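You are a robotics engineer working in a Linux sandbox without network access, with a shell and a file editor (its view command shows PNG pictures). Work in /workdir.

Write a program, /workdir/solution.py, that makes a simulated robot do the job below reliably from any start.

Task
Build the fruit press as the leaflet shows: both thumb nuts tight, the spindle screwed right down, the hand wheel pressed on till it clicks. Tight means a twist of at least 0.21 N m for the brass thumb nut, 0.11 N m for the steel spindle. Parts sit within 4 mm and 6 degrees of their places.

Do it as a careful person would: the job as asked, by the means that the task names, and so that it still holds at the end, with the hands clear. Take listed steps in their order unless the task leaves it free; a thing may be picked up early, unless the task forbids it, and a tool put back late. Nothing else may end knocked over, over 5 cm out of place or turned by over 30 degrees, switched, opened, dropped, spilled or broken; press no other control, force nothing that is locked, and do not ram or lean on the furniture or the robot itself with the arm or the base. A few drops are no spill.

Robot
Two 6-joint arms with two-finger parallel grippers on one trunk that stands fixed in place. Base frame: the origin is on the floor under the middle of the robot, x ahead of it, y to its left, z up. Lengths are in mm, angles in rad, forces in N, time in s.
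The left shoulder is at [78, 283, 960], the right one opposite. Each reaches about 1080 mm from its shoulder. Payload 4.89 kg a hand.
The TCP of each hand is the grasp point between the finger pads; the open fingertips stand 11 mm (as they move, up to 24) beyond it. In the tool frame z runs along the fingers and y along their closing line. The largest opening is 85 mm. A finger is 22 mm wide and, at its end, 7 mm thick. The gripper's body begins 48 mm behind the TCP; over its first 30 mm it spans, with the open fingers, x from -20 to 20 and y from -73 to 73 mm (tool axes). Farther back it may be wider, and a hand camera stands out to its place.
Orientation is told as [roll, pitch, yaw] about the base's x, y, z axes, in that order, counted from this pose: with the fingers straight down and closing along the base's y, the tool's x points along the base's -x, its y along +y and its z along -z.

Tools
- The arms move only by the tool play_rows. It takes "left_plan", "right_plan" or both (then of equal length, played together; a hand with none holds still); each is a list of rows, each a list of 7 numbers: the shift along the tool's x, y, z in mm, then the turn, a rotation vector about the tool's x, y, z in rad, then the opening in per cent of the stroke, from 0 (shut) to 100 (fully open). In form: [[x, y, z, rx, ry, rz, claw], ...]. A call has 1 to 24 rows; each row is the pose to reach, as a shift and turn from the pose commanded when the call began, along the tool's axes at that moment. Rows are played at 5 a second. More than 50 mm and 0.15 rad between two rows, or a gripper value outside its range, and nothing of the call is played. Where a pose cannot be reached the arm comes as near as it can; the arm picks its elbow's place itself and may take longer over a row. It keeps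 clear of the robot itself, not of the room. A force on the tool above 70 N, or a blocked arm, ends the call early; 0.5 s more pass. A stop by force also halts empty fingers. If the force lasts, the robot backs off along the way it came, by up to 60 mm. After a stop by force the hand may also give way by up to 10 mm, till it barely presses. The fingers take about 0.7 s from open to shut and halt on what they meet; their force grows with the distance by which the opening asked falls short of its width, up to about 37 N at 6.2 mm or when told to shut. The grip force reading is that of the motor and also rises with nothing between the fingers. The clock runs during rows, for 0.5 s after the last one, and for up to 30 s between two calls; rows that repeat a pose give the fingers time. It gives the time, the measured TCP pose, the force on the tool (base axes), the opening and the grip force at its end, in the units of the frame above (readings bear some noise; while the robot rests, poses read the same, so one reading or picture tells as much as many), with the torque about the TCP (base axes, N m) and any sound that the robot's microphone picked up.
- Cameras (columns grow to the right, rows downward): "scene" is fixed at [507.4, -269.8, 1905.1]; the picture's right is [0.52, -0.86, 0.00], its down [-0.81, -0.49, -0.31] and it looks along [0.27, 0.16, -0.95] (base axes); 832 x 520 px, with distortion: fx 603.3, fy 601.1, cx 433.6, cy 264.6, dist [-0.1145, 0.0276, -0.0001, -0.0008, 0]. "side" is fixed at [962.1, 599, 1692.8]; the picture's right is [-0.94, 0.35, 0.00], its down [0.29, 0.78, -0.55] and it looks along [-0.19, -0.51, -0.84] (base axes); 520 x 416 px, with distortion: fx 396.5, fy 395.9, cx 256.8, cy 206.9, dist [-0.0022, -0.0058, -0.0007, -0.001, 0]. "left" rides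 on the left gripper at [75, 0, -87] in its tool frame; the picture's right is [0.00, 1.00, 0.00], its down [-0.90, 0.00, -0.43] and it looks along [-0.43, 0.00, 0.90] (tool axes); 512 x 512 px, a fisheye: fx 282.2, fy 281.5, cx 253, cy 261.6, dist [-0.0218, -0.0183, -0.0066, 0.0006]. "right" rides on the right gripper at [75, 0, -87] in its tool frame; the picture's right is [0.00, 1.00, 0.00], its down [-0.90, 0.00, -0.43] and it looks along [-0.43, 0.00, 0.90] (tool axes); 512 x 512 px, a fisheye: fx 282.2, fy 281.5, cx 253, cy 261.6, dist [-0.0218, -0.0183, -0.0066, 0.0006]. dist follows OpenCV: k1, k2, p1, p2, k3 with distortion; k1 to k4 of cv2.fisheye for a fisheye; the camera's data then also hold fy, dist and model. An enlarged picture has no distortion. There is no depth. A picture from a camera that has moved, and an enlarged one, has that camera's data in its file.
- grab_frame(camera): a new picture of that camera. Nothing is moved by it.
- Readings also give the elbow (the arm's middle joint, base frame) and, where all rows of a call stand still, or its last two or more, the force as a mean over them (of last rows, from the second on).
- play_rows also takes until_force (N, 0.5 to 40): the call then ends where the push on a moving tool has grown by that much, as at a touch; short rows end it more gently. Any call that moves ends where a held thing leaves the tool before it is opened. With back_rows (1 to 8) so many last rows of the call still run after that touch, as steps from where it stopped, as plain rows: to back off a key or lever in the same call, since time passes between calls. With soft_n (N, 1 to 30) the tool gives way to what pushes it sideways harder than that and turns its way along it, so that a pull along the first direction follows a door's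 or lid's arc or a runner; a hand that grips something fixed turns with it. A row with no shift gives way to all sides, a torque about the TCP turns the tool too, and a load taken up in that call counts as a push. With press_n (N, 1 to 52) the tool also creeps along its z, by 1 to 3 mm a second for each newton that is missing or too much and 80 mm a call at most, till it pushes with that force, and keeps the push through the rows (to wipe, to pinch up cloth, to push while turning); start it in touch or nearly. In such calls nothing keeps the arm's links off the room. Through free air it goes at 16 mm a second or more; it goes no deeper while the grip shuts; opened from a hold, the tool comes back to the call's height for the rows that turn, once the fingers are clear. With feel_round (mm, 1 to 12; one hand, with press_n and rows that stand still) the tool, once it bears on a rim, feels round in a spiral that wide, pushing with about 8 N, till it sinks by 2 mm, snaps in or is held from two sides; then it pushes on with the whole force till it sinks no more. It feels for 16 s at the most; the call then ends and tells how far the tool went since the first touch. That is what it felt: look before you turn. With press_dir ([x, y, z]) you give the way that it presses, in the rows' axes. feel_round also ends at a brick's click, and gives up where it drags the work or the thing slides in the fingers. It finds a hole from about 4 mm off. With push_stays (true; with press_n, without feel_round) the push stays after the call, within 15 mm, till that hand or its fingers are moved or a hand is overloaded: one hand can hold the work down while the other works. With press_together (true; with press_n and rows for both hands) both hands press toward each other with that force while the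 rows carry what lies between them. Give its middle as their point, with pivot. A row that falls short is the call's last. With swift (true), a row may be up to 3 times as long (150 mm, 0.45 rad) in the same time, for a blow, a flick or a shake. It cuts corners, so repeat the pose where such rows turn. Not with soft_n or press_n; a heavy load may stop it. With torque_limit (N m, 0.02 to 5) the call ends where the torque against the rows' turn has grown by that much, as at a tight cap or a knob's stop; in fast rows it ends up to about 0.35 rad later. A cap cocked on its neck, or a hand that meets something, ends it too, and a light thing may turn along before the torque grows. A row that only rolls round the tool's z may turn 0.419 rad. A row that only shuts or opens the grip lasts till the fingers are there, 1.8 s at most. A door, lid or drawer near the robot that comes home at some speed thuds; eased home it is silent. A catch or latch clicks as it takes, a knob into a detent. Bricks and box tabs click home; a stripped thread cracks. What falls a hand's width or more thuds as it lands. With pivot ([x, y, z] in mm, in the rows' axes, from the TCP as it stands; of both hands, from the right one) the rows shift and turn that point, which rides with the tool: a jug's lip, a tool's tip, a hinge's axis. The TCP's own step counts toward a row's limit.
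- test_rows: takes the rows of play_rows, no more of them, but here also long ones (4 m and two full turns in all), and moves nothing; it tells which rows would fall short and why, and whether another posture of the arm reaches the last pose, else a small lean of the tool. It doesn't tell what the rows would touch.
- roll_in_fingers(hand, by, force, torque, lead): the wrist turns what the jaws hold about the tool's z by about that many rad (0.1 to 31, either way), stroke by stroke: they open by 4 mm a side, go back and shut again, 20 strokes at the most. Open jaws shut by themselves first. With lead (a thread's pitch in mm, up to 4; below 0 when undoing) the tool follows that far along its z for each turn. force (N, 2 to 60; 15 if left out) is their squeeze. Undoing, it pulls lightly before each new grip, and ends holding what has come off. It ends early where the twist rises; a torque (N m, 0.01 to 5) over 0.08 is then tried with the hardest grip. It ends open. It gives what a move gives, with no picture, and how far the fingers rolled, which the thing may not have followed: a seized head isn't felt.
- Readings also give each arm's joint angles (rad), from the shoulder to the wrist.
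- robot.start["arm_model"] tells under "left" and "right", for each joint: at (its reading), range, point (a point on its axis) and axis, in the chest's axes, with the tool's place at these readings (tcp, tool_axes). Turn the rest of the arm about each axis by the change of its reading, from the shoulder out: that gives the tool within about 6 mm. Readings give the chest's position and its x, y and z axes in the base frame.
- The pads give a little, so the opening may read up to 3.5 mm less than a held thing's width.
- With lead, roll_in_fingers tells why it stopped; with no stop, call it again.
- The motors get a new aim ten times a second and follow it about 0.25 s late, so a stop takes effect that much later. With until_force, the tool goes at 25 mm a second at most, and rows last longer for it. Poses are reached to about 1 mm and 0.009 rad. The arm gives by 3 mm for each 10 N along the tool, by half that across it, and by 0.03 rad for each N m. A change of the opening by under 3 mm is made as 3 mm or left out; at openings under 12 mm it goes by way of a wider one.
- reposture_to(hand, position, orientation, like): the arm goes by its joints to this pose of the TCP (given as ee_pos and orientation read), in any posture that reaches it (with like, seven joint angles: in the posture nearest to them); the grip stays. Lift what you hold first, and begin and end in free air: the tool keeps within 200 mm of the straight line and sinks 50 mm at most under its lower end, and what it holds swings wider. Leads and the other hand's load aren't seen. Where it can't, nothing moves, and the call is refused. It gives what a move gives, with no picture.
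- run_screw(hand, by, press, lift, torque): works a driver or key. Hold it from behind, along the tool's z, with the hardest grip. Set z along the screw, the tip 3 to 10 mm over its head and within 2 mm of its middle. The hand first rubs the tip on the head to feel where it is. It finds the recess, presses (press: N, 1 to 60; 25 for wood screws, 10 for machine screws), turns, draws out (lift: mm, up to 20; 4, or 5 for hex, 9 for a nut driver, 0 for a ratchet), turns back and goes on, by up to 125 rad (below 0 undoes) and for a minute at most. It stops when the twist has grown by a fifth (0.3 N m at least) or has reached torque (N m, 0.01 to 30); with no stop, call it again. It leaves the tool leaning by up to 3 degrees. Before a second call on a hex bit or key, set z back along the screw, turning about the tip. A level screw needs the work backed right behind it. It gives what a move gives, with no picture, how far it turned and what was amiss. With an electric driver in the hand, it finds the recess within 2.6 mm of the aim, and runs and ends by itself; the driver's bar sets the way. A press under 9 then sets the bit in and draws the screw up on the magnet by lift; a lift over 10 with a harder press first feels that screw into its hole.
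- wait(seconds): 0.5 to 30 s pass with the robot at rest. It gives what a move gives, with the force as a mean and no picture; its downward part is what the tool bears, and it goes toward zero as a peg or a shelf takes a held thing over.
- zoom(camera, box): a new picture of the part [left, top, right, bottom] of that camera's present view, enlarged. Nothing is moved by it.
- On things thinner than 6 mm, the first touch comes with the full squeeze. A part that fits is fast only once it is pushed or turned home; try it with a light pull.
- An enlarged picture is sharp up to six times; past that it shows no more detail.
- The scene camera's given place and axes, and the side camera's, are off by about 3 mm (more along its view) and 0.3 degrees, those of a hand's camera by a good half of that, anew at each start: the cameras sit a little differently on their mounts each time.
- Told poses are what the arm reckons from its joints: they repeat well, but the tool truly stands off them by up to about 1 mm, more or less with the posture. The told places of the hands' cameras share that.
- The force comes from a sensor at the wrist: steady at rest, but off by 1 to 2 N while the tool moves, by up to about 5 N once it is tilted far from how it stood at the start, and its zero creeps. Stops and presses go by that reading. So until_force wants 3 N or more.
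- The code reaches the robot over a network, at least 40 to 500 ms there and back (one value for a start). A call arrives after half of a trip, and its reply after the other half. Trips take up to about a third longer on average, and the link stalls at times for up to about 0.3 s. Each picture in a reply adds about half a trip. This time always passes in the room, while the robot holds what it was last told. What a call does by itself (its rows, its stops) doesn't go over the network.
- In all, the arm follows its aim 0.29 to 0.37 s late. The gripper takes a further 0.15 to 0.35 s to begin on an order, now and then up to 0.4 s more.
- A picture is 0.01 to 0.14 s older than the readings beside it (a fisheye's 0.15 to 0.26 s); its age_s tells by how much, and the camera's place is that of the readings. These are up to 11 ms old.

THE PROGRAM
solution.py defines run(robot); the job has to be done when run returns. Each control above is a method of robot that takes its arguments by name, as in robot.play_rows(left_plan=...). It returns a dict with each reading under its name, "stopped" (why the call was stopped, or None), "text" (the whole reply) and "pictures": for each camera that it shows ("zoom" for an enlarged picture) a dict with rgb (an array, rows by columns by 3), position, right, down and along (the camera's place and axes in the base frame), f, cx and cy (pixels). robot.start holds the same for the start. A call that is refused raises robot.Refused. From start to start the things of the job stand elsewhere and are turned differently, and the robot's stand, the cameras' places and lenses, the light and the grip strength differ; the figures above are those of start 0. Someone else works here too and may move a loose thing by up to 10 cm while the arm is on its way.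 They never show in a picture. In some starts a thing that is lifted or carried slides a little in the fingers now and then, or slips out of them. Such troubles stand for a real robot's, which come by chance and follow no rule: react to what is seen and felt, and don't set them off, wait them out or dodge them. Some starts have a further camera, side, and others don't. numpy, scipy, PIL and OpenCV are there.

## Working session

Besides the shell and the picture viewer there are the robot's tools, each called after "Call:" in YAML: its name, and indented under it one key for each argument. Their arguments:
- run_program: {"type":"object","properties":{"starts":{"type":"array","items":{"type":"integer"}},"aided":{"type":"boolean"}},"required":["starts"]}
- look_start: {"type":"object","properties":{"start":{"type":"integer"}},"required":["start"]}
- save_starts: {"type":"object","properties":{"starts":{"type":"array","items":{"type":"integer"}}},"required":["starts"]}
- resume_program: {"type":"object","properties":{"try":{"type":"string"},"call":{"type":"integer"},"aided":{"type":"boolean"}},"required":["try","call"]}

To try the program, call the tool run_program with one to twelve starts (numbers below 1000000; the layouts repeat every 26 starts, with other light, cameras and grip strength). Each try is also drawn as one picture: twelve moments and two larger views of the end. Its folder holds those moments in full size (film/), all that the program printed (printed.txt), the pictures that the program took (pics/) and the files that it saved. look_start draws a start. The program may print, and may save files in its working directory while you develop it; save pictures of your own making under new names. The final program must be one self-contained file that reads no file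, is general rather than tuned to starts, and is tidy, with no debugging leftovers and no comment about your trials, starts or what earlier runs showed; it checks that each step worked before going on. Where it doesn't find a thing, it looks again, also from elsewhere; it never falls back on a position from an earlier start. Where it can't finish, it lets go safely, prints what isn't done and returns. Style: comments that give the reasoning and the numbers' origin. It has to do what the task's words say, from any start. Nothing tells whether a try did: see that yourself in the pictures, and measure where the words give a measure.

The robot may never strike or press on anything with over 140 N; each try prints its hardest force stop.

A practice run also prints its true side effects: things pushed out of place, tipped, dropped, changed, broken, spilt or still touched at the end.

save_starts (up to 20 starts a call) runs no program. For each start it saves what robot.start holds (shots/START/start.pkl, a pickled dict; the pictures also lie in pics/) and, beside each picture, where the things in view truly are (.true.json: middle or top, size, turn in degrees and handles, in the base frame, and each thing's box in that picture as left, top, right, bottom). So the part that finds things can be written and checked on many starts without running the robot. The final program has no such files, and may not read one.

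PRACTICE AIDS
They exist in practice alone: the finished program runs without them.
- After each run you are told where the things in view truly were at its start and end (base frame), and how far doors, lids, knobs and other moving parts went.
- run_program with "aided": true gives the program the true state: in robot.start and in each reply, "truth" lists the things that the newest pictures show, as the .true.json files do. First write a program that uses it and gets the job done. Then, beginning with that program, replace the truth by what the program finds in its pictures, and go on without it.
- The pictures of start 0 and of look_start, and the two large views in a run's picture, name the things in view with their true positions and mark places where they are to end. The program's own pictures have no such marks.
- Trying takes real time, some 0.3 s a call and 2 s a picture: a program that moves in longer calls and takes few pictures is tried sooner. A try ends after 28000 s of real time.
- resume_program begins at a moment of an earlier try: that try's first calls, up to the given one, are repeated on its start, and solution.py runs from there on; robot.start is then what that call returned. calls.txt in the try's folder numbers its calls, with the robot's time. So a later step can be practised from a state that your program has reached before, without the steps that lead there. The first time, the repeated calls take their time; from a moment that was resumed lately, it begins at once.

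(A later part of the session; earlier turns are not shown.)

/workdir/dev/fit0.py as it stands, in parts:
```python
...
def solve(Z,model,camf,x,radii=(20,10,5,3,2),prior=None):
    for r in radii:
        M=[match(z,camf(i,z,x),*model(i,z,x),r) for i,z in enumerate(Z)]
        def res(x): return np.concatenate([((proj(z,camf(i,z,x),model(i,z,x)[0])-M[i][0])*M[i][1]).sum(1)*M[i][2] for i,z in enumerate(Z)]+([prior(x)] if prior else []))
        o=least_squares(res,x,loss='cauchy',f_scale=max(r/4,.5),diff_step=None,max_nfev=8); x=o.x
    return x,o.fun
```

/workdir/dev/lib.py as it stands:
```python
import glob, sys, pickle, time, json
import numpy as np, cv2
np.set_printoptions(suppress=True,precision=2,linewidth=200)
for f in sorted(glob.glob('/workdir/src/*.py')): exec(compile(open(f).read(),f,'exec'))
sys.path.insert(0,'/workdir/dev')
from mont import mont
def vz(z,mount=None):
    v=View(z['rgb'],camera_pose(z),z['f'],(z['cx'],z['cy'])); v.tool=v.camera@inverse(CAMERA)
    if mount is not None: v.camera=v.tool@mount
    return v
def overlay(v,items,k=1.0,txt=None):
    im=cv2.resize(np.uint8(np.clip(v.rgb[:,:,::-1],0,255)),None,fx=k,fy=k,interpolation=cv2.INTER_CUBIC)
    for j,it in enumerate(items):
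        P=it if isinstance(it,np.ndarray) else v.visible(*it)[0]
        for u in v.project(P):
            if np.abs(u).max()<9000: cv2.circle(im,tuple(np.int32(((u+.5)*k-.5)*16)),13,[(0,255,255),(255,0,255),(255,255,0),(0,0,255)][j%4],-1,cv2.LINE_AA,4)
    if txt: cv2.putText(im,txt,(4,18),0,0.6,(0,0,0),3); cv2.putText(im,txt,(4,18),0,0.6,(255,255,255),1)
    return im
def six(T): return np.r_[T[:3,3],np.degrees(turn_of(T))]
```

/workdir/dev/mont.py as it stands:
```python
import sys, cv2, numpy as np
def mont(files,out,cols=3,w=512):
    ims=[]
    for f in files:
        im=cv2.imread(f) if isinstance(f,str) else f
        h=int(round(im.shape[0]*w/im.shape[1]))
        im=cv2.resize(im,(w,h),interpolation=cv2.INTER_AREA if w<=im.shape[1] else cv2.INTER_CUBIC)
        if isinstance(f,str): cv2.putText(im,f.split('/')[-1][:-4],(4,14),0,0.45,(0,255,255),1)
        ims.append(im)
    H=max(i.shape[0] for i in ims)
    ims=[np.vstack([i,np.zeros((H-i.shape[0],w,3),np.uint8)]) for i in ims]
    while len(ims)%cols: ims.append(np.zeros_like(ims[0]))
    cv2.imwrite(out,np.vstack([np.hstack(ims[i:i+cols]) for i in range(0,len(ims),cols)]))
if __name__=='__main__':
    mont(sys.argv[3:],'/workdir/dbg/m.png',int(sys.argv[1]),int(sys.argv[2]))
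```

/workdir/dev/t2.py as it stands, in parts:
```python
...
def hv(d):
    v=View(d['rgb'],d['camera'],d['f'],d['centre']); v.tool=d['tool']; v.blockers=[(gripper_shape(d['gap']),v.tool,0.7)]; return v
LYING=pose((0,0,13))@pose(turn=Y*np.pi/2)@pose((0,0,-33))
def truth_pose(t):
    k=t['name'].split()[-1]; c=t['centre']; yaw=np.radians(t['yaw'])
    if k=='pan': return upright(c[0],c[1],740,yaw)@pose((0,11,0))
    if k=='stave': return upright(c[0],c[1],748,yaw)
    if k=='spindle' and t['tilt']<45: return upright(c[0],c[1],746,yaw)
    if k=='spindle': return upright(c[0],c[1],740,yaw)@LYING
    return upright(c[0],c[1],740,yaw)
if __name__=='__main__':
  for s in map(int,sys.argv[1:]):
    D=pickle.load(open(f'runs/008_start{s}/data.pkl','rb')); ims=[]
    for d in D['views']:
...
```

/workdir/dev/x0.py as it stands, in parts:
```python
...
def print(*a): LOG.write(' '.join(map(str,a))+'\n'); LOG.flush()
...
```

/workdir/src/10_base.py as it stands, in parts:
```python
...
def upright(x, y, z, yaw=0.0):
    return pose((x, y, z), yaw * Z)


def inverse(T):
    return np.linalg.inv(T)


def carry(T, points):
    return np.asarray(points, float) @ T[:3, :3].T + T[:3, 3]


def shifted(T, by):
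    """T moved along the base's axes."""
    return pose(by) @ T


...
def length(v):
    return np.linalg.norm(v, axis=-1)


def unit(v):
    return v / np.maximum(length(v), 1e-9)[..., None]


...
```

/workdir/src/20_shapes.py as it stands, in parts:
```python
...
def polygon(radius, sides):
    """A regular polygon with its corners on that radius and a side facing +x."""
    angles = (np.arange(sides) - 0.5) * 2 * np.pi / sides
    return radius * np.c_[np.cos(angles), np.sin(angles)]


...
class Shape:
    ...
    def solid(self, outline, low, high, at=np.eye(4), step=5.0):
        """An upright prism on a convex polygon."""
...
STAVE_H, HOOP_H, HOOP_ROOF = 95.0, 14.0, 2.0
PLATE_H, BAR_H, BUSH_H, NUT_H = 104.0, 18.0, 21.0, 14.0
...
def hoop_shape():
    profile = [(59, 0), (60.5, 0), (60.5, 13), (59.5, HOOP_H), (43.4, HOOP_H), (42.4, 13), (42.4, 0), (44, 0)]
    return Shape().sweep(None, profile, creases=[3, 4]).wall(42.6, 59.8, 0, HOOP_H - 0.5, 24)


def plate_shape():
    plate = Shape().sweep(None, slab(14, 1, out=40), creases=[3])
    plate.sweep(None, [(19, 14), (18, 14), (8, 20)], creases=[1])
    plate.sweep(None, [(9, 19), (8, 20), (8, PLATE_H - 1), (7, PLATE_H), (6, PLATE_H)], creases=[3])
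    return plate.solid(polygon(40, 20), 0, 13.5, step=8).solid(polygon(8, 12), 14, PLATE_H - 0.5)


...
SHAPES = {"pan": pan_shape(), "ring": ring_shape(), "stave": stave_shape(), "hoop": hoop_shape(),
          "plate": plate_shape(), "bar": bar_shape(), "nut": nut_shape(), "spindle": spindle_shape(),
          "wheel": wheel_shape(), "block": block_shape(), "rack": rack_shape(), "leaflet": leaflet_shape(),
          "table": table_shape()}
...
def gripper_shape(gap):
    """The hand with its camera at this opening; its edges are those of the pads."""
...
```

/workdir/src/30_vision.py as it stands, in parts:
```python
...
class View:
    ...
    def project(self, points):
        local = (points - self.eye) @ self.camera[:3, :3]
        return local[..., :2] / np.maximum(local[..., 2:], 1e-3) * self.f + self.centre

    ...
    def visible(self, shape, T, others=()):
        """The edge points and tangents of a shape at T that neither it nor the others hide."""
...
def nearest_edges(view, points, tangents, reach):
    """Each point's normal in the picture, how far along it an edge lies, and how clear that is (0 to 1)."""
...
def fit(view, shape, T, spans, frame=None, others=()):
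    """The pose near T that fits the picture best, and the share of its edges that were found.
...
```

View /workdir/dbg/m.png

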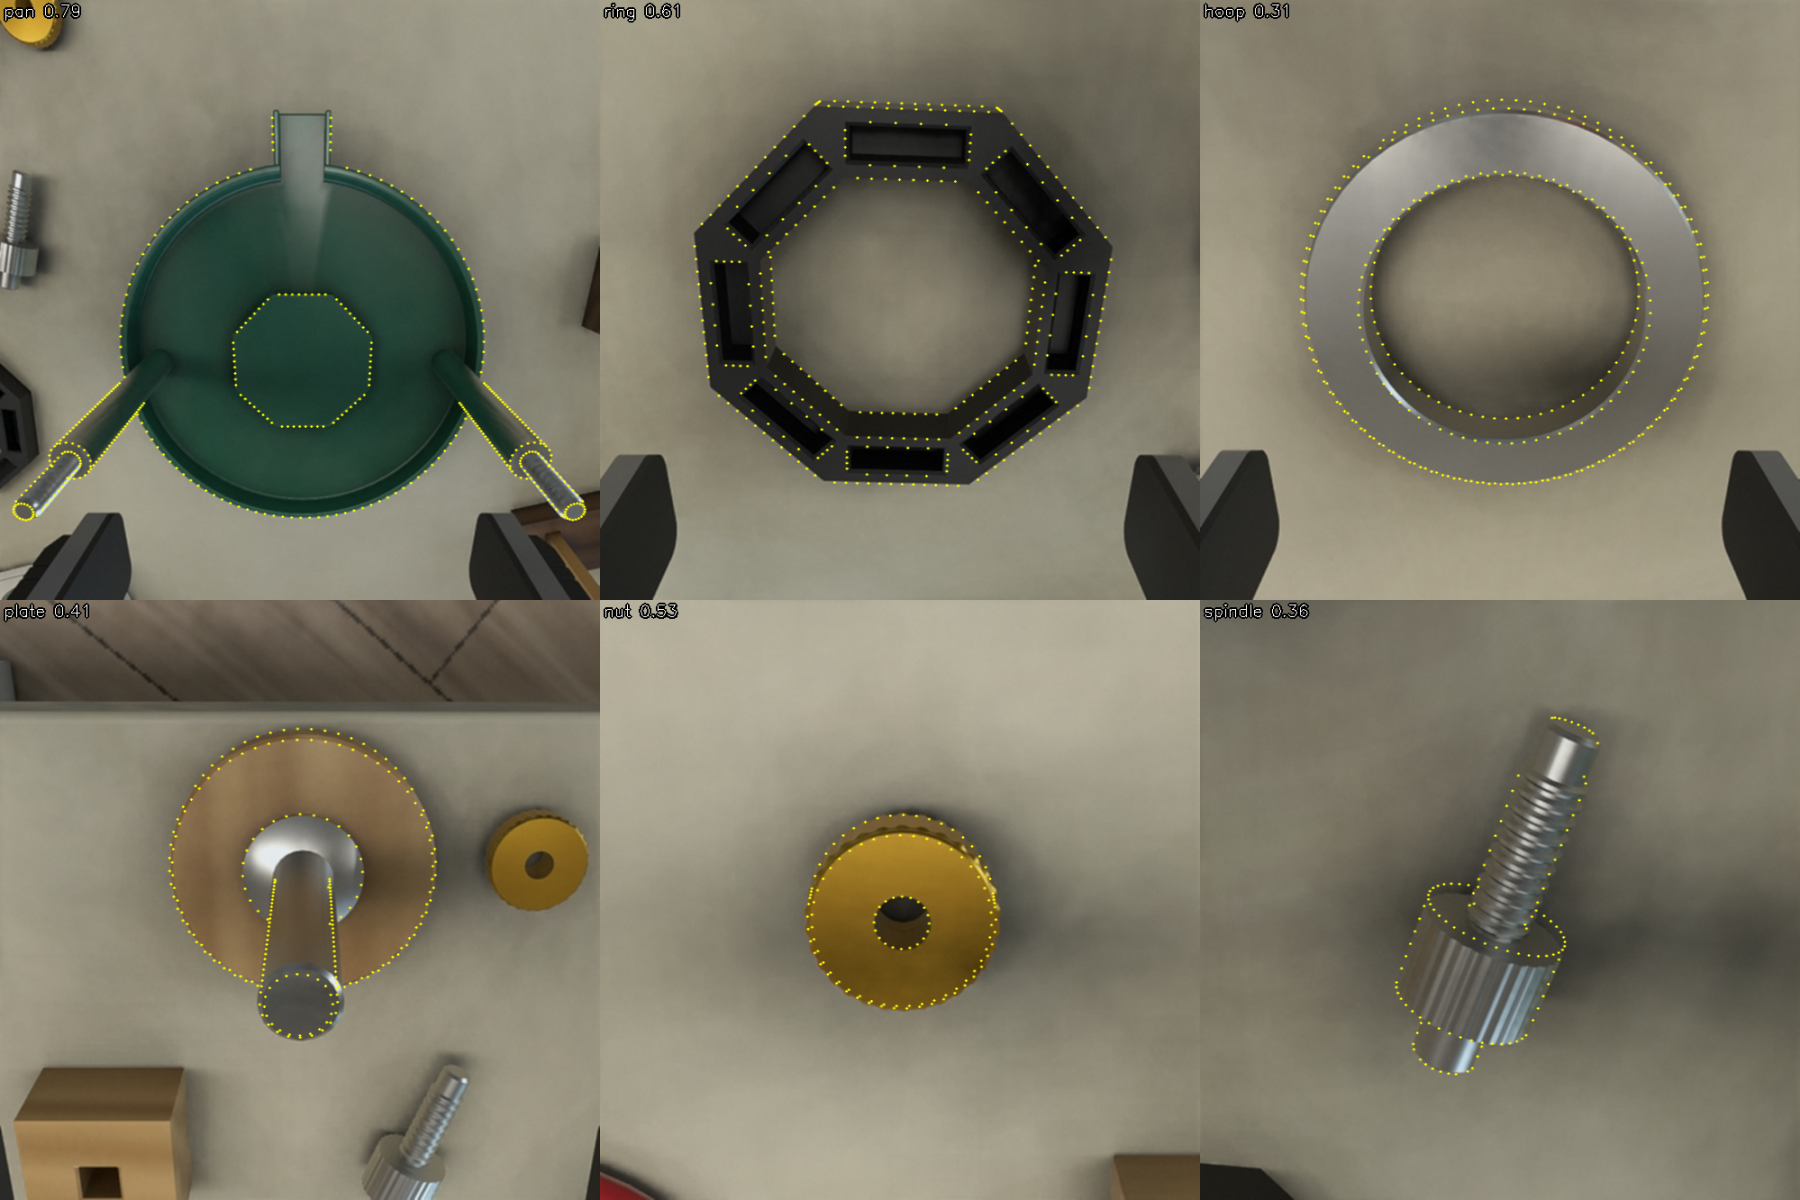

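```bash
cd /workdir && cat > dev/t3.py <<'E'
exec(open('/workdir/dev/t2.py').read().split("if __name__")[0])
def refine(k,data,reach=6,rounds=5):
    sh=SHAPES[k]; G={}; 
    Ts=[T for v,T,f in data]
    for it in range(rounds):
        rows=[]
        for j,(v,_,free) in enumerate(data):
            T=Ts[j]; P,t=v.visible(sh,T); L=carry(inverse(T),P); tl=t@T[:3,:3]
            r=length(L[:,:2]); keys=[(round(a,1),-1 if abs(w)>.9 else round(b,1)) for a,b,w in zip(r,L[:,2],tl[:,2])]
            rad=unit(L*[1,1,0])@T[:3,:3].T; ax=T[:3,2]
            d=np.array([G.setdefault(q,np.zeros(2)) for q in keys])
            P=P+rad*d[:,:1]+ax*d[:,1:]
            n,o,c=nearest_edges(v,P,t,max(2,reach-it))
            px=v.project(P)
            der=lambda m:((v.project(P+1e-3*m)-px)*n).sum(1)/1e-3
            rows.append((keys,o,c,der(rad),der(ax),der(X),der(Y),der(Z)*free))
        K=list(G); N=2*len(K)+3*len(data); A=[];b=[];w=[]
        for j,(keys,o,c,dr,dz,dx,dy,dZ) in enumerate(rows):
            a=np.zeros((len(o),N)); i=np.array([K.index(q) for q in keys]); n=np.arange(len(o))
            a[n,2*i]=dr; a[n,2*i+1]=dz; a[:,2*len(K)+3*j]=dx; a[:,2*len(K)+3*j+1]=dy; a[:,2*len(K)+3*j+2]=dZ
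            A.append(a); b.append(o); w.append(c)
        A=np.vstack(A); b=np.concatenate(b); c=np.concatenate(w); x=np.zeros(N)
        prior=np.r_[np.tile([1,30],len(K)),np.tile([.1,.1,30],len(data))]; cur=np.r_[np.concatenate([G[q] for q in K]),np.zeros(3*len(data))]
        for _ in range(8):
            w=c/(1+((b-A@x)/1.5)**2); x=np.linalg.solve(A.T*w@A+np.diag(prior),A.T*w@b-prior*cur)
        for i,q in enumerate(K): G[q]=G[q]+x[2*i:2*i+2]
        for j in range(len(data)): Ts[j]=shifted(Ts[j],x[2*len(K)+3*j:][:3])
    res=b-A@x
    for i,q in enumerate(K):
        m=A[:,2*i]!=0
        if m.sum()>10: print(k,q,'->',np.array(q)+G[q],'n',m.sum(),'clear',round(c[m].mean(),2),'good',round(np.mean(c[m]*(abs(res[m])<1.2)),2))
if __name__=='__main__':
  for k in sys.argv[1:]:
    data=[]
    for s in (3,9,14,15,5,7):
        D=pickle.load(open(f'runs/008_start{s}/data.pkl','rb'))
        for d in D['views']:
            if d['name']!=k: continue
            v=hv(d); t=min([t for t in D['truth'] if t['name'].endswith(k)],key=lambda t:length(np.array(t['centre'][:2])-d['c'][:2]))
            sh=SHAPES[k]
            if k=='spindle' and t['tilt']>45:
                T,q=max([fit(v,sh,upright(*t['centre'][:2],740,np.radians(t['yaw'])+a)@LYING,[4,4,0,0,0,.1],upright(*t['centre'][:2],740)) for a in np.arange(4)*np.pi/2],key=lambda x:x[1])
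            else: T,q=fit(v,sh,truth_pose(t),[2,2,0,0,0,0])
            data.append((v,T,0))
    refine(k,data)
E
python3 dev/t3.py hoop plate nut spindle
```

```text
hoop (np.float64(60.5), np.float64(0.0)) -> [57.89  0.13] n 115 clear 0.9 good 0.61
hoop (np.float64(60.5), np.float64(13.0)) -> [58.98 14.02] n 455 clear 0.8 good 0.72
hoop (np.float64(59.5), np.float64(14.0)) -> [58.83 14.36] n 558 clear 0.82 good 0.77
hoop (np.float64(43.4), np.float64(14.0)) -> [42.8  12.19] n 408 clear 0.92 good 0.75
hoop (np.float64(42.4), np.float64(13.0)) -> [43.05 13.1 ] n 122 clear 0.94 good 0.94
hoop (np.float64(42.4), np.float64(0.0)) -> [42.27  0.11] n 274 clear 0.9 good 0.88
plate (np.float64(40.0), np.float64(0.0)) -> [40.12 -0.05] n 119 clear 0.82 good 0.78
plate (np.float64(40.0), np.float64(13.0)) -> [39.58 12.87] n 218 clear 0.86 good 0.58
plate (np.float64(39.0), np.float64(14.0)) -> [39.3  13.67] n 334 clear 0.85 good 0.68
plate (np.float64(18.0), np.float64(14.0)) -> [18.08 14.73] n 140 clear 0.91 good 0.9
plate (np.float64(8.0), np.float64(20.0)) -> [ 8.97 20.  ] n 16 clear 0.96 good 0.78
plate (np.float64(8.0), np.float64(103.0)) -> [  8.44 102.95] n 65 clear 0.82 good 0.46
plate (np.float64(7.0), np.float64(104.0)) -> [  8.09 103.71] n 120 clear 0.78 good 0.57
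plate (np.float64(8.0), -1) -> [ 8.92 -1.  ] n 324 clear 0.85 good 0.77
nut (np.float64(14.4), np.float64(5.2)) -> [14.62  5.17] n 118 clear 0.76 good 0.71
nut (np.float64(14.4), np.float64(13.2)) -> [14.69 12.98] n 152 clear 0.97 good 0.9
nut (np.float64(13.7), np.float64(14.0)) -> [14.19 14.3 ] n 258 clear 0.92 good 0.81
nut (np.float64(4.2), np.float64(14.0)) -> [ 4.31 13.95] n 120 clear 0.97 good 0.97
nut (np.float64(14.4), -1) -> [14.77 -1.  ] n 48 clear 0.95 good 0.79
spindle (np.float64(3.8), np.float64(0.0)) -> [3.61 0.17] n 42 clear 0.73 good 0.64
spindle (np.float64(4.8), np.float64(1.0)) -> [4.4  0.95] n 18 clear 0.57 good 0.48
spindle (np.float64(4.8), np.float64(7.0)) -> [4.65 6.99] n 13 clear 0.55 good 0.39
spindle (np.float64(5.5), np.float64(8.0)) -> [5.49 8.  ] n 13 clear 0.65 good 0.54
spindle (np.float64(5.5), np.float64(36.0)) -> [ 5.86 35.84] n 22 clear 0.59 good 0.49
spindle (np.float64(12.8), np.float64(36.0)) -> [12.56 35.91] n 162 clear 0.44 good 0.33
spindle (np.float64(12.8), np.float64(54.0)) -> [12.91 54.15] n 150 clear 0.59 good 0.55
spindle (np.float64(6.0), np.float64(65.0)) -> [ 6.01 65.04] n 23 clear 0.5 good 0.5
spindle (np.float64(5.0), np.float64(66.0)) -> [ 4.99 66.1 ] n 69 clear 0.7 good 0.66
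spindle (np.float64(5.5), -1) -> [ 5.75 -1.  ] n 88 clear 0.64 good 0.45
spindle (np.float64(12.8), -1) -> [12.96 -1.  ] n 72 clear 0.55 good 0.49
spindle (np.float64(6.0), -1) -> [ 5.92 -1.  ] n 40 clear 0.69 good 0.57
spindle (np.float64(6.0), np.float64(54.0)) -> [ 5.87 53.77] n 12 clear 0.79 good 0.7
```

```bash
cd /workdir && cat > dev/t4.py <<'E'
exec(open('/workdir/dev/t2.py').read().split("if __name__")[0])
for f in ('geom','under','ringviews','grip'):
    D=pickle.load(open(f'dbg/{f}.pkl','rb'))
    print(f,type(D),list(D.keys()) if isinstance(D,dict) else len(D))
E
python3 dev/t4.py
```

```text
geom <class 'list'> 30
under <class 'list'> 8
ringviews <class 'list'> 16
grip <class 'list'> 12
```

```bash
cd /workdir && cat > dev/t4.py <<'E'
exec(open('/workdir/dev/t2.py').read().split("if __name__")[0])
for f in ('geom','under'):
    D=pickle.load(open(f'dbg/{f}.pkl','rb'))
    for i,d in enumerate(D):
        print(f,i,[ (x if not isinstance(x,(dict,np.ndarray)) else type(x).__name__) for x in (d.values() if isinstance(d,dict) else d)][:4], list(d.keys()) if i==0 and isinstance(d,dict) else '')
E
python3 dev/t4.py | cut -c1-170; cat dev/geo.py | head -30
```

```text
geom 0 ['ndarray', 'ndarray', 'ndarray', 'ndarray'] ['position', 'right', 'down', 'along', 'f', 'cx', 'cy', 'age_s', 'rgb', 'tcp', 'name', 'hand']
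geom 1 ['ndarray', 'ndarray', 'ndarray', 'ndarray'] 
geom 2 ['ndarray', 'ndarray', 'ndarray', 'ndarray'] 
geom 3 ['ndarray', 'ndarray', 'ndarray', 'ndarray'] 
geom 4 ['ndarray', 'ndarray', 'ndarray', 'ndarray'] 
geom 5 ['ndarray', 'ndarray', 'ndarray', 'ndarray'] 
geom 6 ['ndarray', 'ndarray', 'ndarray', 'ndarray'] 
geom 7 ['ndarray', 'ndarray', 'ndarray', 'ndarray'] 
geom 8 ['ndarray', 'ndarray', 'ndarray', 'ndarray'] 
geom 9 ['ndarray', 'ndarray', 'ndarray', 'ndarray'] 
geom 10 ['ndarray', 'ndarray', 'ndarray', 'ndarray'] 
geom 11 ['ndarray', 'ndarray', 'ndarray', 'ndarray'] 
geom 12 ['ndarray', 'ndarray', 'ndarray', 'ndarray'] 
geom 13 ['ndarray', 'ndarray', 'ndarray', 'ndarray'] 
geom 14 ['ndarray', 'ndarray', 'ndarray', 'ndarray'] 
geom 15 ['ndarray', 'ndarray', 'ndarray', 'ndarray'] 
geom 16 ['ndarray', 'ndarray', 'ndarray', 'ndarray'] 
geom 17 ['ndarray', 'ndarray', 'ndarray', 'ndarray'] 
geom 18 ['ndarray', 'ndarray', 'ndarray', 'ndarray'] 
geom 19 ['ndarray', 'ndarray', 'ndarray', 'ndarray'] 
geom 20 ['ndarray', 'ndarray', 'ndarray', 'ndarray'] 
geom 21 ['ndarray', 'ndarray', 'ndarray', 'ndarray'] 
geom 22 ['ndarray', 'ndarray', 'ndarray', 'ndarray'] 
geom 23 ['ndarray', 'ndarray', 'ndarray', 'ndarray'] 
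geom 24 ['ndarray', 'ndarray', 'ndarray', 'ndarray'] 
geom 25 ['ndarray', 'ndarray', 'ndarray', 'ndarray'] 
geom 26 ['ndarray', 'ndarray', 'ndarray', 'ndarray'] 
geom 27 ['ndarray', 'ndarray', 'ndarray', 'ndarray'] 
geom 28 ['ndarray', 'ndarray', 'ndarray', 'ndarray'] 
geom 29 ['ndarray', 'ndarray', 'ndarray', 'ndarray'] 
under 0 ['ndarray', 'ndarray', 'ndarray', 'ndarray'] ['position', 'right', 'down', 'along', 'f', 'cx', 'cy', 'age_s', 'rgb', 'tcp', 'cmd', 'q', 'gap', 'name', 'hand']
under 1 ['ndarray', 'ndarray', 'ndarray', 'ndarray'] 
under 2 ['ndarray', 'ndarray', 'ndarray', 'ndarray'] 
under 3 ['ndarray', 'ndarray', 'ndarray', 'ndarray'] 
under 4 ['ndarray', 'ndarray', 'ndarray', 'ndarray'] 
under 5 ['ndarray', 'ndarray', 'ndarray', 'ndarray'] 
under 6 ['ndarray', 'ndarray', 'ndarray', 'ndarray'] 
under 7 ['ndarray', 'ndarray', 'ndarray', 'ndarray'] 
import sys; sys.path.insert(0,'/workdir/dev')
from fit0 import *
from mont import mont
Z=pickle.load(open('/workdir/dbg/geom.pkl','rb'))
e=np.array([-0.86,1.48,0.9,-0.39,1.13,1.54])
cam=lambda z:cam_of(tool_of(z),e if z['hand']=='right' else 0*e)
def side(z,c,zr,hw,k):
    # picture warped on the upright plane through c that faces the camera
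    C=cam(z); d=np.r_[np.array(c)-C[0][:2],0]; d/=np.linalg.norm(d); l=np.array([-d[1],d[0],0])
    a=np.arange(-hw,hw,1/k); b=np.arange(zr[1],zr[0],-1/k); A,B=np.meshgrid(a,b)
    P=np.r_[c,0]+A[...,None]*l+B[...,None]*[0,0,1]
    u=proj(z,C,P.reshape(-1,3)).reshape(*A.shape,2).astype('f')
    im=cv2.remap(z['rgb'][:,:,::-1],u[...,0],u[...,1],cv2.INTER_CUBIC)
    st=5 if k>5 else 10
    for v in range(int(np.ceil(zr[0]/st)*st),zr[1],st):
        y=int((zr[1]-v)*k); cv2.line(im,(0,y),(im.shape[1],y),(255,255,0),1); cv2.putText(im,str(v),(0,y),0,.4,(0,0,255),1)
    for v in range(-(hw//st)*st,hw,st):
        x=int((v+hw)*k); cv2.line(im,(x,0),(x,8),(0,0,255),1); cv2.putText(im,str(v),(x-6,20),0,.35,(0,0,255),1)
    return im
def fit(ids,m,x,radii=(12,6,3,2),nm=''):
    V=[Z[i] for i in ids]
    x,f=solve(V,lambda i,z,x:m(z,x),lambda i,z,x:cam(z),np.array(x,float),radii)
    print(nm,x,'rms %.2f'%np.sqrt(np.mean(f**2))); return x
def near(z,c,r,h,w=1.3,s=1):
    d=cam(z)[0][:2]-c; a=np.arctan2(d[1],d[0])+(0 if s>0 else np.pi); return circ(r,h,c,30,a-w,a+w)
t=np.tan(np.pi/8)
def octa(x,y,yaw,a,h): return cat([turn(seg([a,-a*t,h],[a,a*t,h],10),rz(np.radians(yaw)+k*np.pi/4),[x,y,0]) for k in range(8)])
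def back(z,u,zz):
    c,A=cam(z); d=A.T@np.r_[(np.array(u)-[z['cx'],z['cy']])/z['f'],1]; return c+d*(zz-c[2])/d[2]
def tri(L):
```

```bash
cd /workdir && cat > dev/t4.py <<'E'
exec(open('/workdir/dev/t2.py').read().split("if __name__")[0])
G=pickle.load(open(f'dbg/geom.pkl','rb')); U=pickle.load(open(f'dbg/under.pkl','rb'))
print([(i,d['name']) for i,d in enumerate(G)]); print([(i,d['name']) for i,d in enumerate(U)])
M=pickle.load(open('dbg/mount0.pkl','rb')); print(M)
ims=[d['rgb'][:,:,::-1] for d in G+U if 'hoop' in d['name']]
mont(ims,'dbg/m.png',3,512)
E
python3 dev/t4.py | cut -c1-900
```

```text
[(0, 'pan'), (1, 'pan'), (2, 'stud'), (3, 'stud'), (4, 'stud'), (5, 'stud'), (6, 'pan'), (7, 'pan'), (8, 'pan'), (9, 'ring'), (10, 'ring'), (11, 'ring'), (12, 'plate'), (13, 'plate'), (14, 'spindle'), (15, 'spindle'), (16, 'spindle'), (17, 'nut'), (18, 'nut'), (19, 'wheel'), (20, 'wheel'), (21, 'hoop'), (22, 'hoop'), (23, 'bar'), (24, 'bar'), (25, 'bar'), (26, 'bar'), (27, 'staves'), (28, 'staves'), (29, 'staves')]
[(0, 'hoop'), (1, 'hoop'), (2, 'nut'), (3, 'nut'), (4, 'spindle'), (5, 'spindle'), (6, 'wheel'), (7, 'wheel')]
{'left': array([[ -0.  ,  -0.9 ,  -0.43,  73.83],
       [  1.  ,  -0.  ,   0.  ,  -0.1 ],
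       [ -0.  ,  -0.43,   0.9 , -89.17],
       [  0.  ,   0.  ,   0.  ,   1.  ]]), 'right': array([[  0.  ,  -0.9 ,  -0.43,  73.91],
       [  1.  ,   0.  ,   0.  ,   1.3 ],
       [ -0.  ,  -0.43,   0.9 , -86.07],
       [  0.  ,   0.  ,   0.  ,   1.  ]])}
```

View /workdir/dbg/m.png

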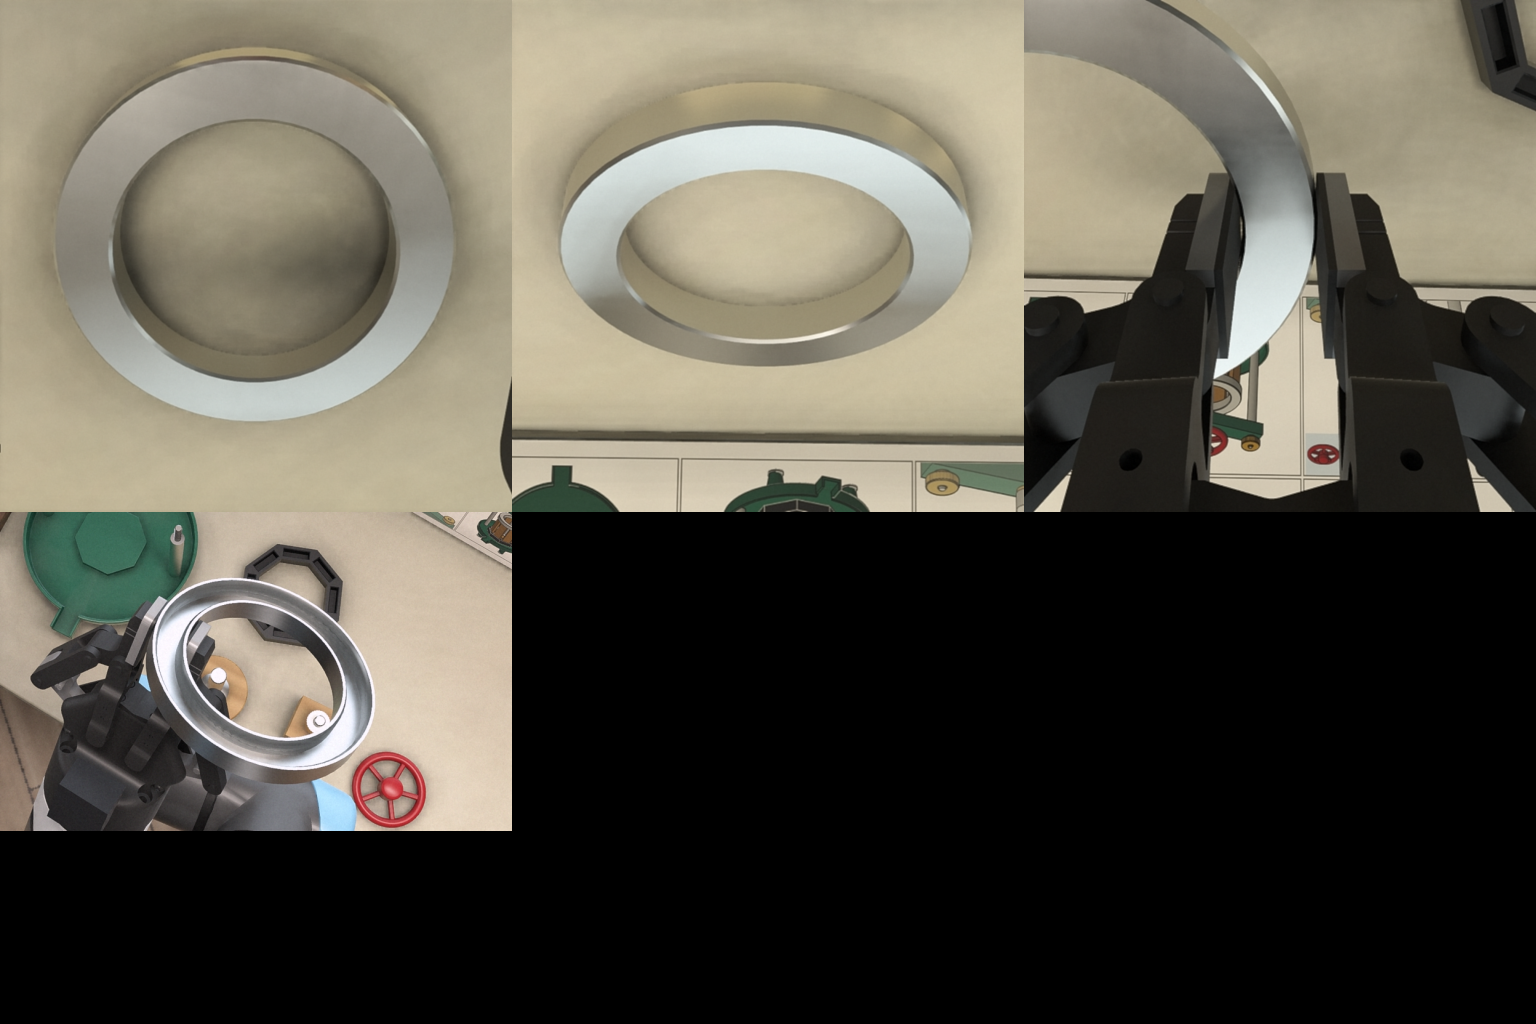

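```bash
cd /workdir && python3 - <<'E'
s=open('src/20_shapes.py').read()
s=s.replace("profile = [(59, 0), (60.5, 0), (60.5, 13), (59.5, HOOP_H), (43.4, HOOP_H), (42.4, 13), (42.4, 0), (44, 0)]","profile = [(58, 0), (59.6, 0), (59.6, 13), (58.6, HOOP_H), (43.4, HOOP_H), (42.4, 13), (42.4, 0), (44, 0)]")
s=s.replace("[(9, 19), (8, 20), (8, PLATE_H - 1), (7, PLATE_H), (6, PLATE_H)]","[(10, 19), (9, 20), (9, PLATE_H - 1), (8, PLATE_H), (6, PLATE_H)]").replace("(18, 14), (8, 20)]","(18, 14), (9, 20)]").replace("solid(polygon(8, 12), 14, PLATE_H - 0.5)","solid(polygon(9, 12), 14, PLATE_H - 0.5)")
open('src/20_shapes.py','w').write(s)
s=open('dev/t3.py').read()
s=s.replace("    refine(k,data)","""    G=pickle.load(open('dbg/geom.pkl','rb')); M=pickle.load(open('dbg/mount0.pkl','rb'))
    P0={'hoop':(877,-456,740,0),'plate':(703,-236,740,0),'nut':(647,-330,740,0),'spindle':(723,-355,746,0),'wheel':(708.6,-463.1,740,0),'pan':(790,-43,740,np.radians(-85.8))}
    ims=[]
    for g in G:
        if g['name']==k or k=='pan' and g['name']=='stud':
            v=vz(g,M[g['hand']]); v.blockers=[(gripper_shape(85.3),v.tool,0.7)]
            T,q=max([fit(v,SHAPES[k],upright(*p),[3,3,0,0,0,0]) for p in [P0[k],(609,-187,740,0)]],key=lambda x:x[1]); data+=[(v,T,0)]*2; print(k,round(q,2),six(T))
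    refine(k,data)
    ALL=globals().setdefault('ALL',[]); ALL+=[overlay(v,[(SHAPES[k],T)],1.2,k) for v,T,_ in data[-3::2]]
  mont(ALL,'dbg/m.png',3,600)""").replace("print(k,q,'->'","print(k,np.array(q),'->'").replace("np.tile([1,30],len(K))","np.tile([1,5],len(K))")
open('dev/t3.py','w').write(s)
E
python3 dev/t3.py hoop plate wheel
```

```text
hoop 0.45 [ 877.74 -456.39  740.      0.      0.      0.  ]
hoop 0.56 [ 877.1  -456.27  740.      0.      0.      0.  ]
hoop [59.6  0. ] -> [57.91 -2.47] n 199 clear 0.69 good 0.44
hoop [59.6 13. ] -> [59.09 13.95] n 461 clear 0.82 good 0.72
hoop [58.6 14. ] -> [59.11 13.92] n 920 clear 0.86 good 0.79
hoop [43.4 14. ] -> [43.4  13.92] n 680 clear 0.85 good 0.84
hoop [42.4 13. ] -> [43.38 13.77] n 209 clear 0.95 good 0.95
hoop [42.4  0. ] -> [42.33  0.02] n 427 clear 0.85 good 0.84
hoop [59.6 -1. ] -> [58.84 -1.  ] n 16 clear 0.7 good 0.4
plate 0.65 [ 703.16 -236.08  740.      0.      0.      0.  ]
plate 0.76 [ 703.38 -236.11  740.      0.      0.      0.  ]
plate [40.  0.] -> [39.68 -0.12] n 219 clear 0.86 good 0.79
plate [40. 13.] -> [39.93 12.91] n 310 clear 0.84 good 0.77
plate [39. 14.] -> [39.98 12.89] n 550 clear 0.85 good 0.78
plate [18. 14.] -> [18.01 16.79] n 228 clear 0.93 good 0.87
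plate [ 9. 20.] -> [ 8.97 20.59] n 27 clear 0.96 good 0.85
plate [  9. 103.] -> [  8.94 102.37] n 91 clear 0.87 good 0.69
plate [  8. 104.] -> [  8.01 103.98] n 200 clear 0.85 good 0.72
plate [ 9. -1.] -> [ 8.92 -1.  ] n 540 clear 0.87 good 0.81
plate [40. -1.] -> [39.95 -1.  ] n 32 clear 0.87 good 0.82
wheel 0.64 [ 709.32 -463.07  740.      0.      0.      0.  ]
wheel 0.68 [ 708.62 -462.92  740.      0.      0.      0.  ]
wheel [41.3  2.9] -> [41.88  3.26] n 46 clear 0.96 good 0.96
wheel [41.7  4.7] -> [42.13  3.99] n 42 clear 0.97 good 0.97
wheel [41.3  6.5] -> [41.46  6.45] n 12 clear 0.98 good 0.98
wheel [38.8  9. ] -> [38.35  8.94] n 34 clear 0.87 good 0.81
wheel [32.7  6.5] -> [32.87  6.2 ] n 32 clear 0.95 good 0.95
wheel [32.3  4.7] -> [32.5   4.67] n 26 clear 0.92 good 0.81
wheel [12.4 10. ] -> [12.9  10.28] n 12 clear 0.82 good 0.33
wheel [12.4 19.5] -> [12.55 20.2 ] n 28 clear 0.95 good 0.95
wheel [11.5 21. ] -> [11.58 21.84] n 32 clear 0.91 good 0.8
wheel [12.4 -1. ] -> [12.6 -1. ] n 32 clear 0.93 good 0.87
```

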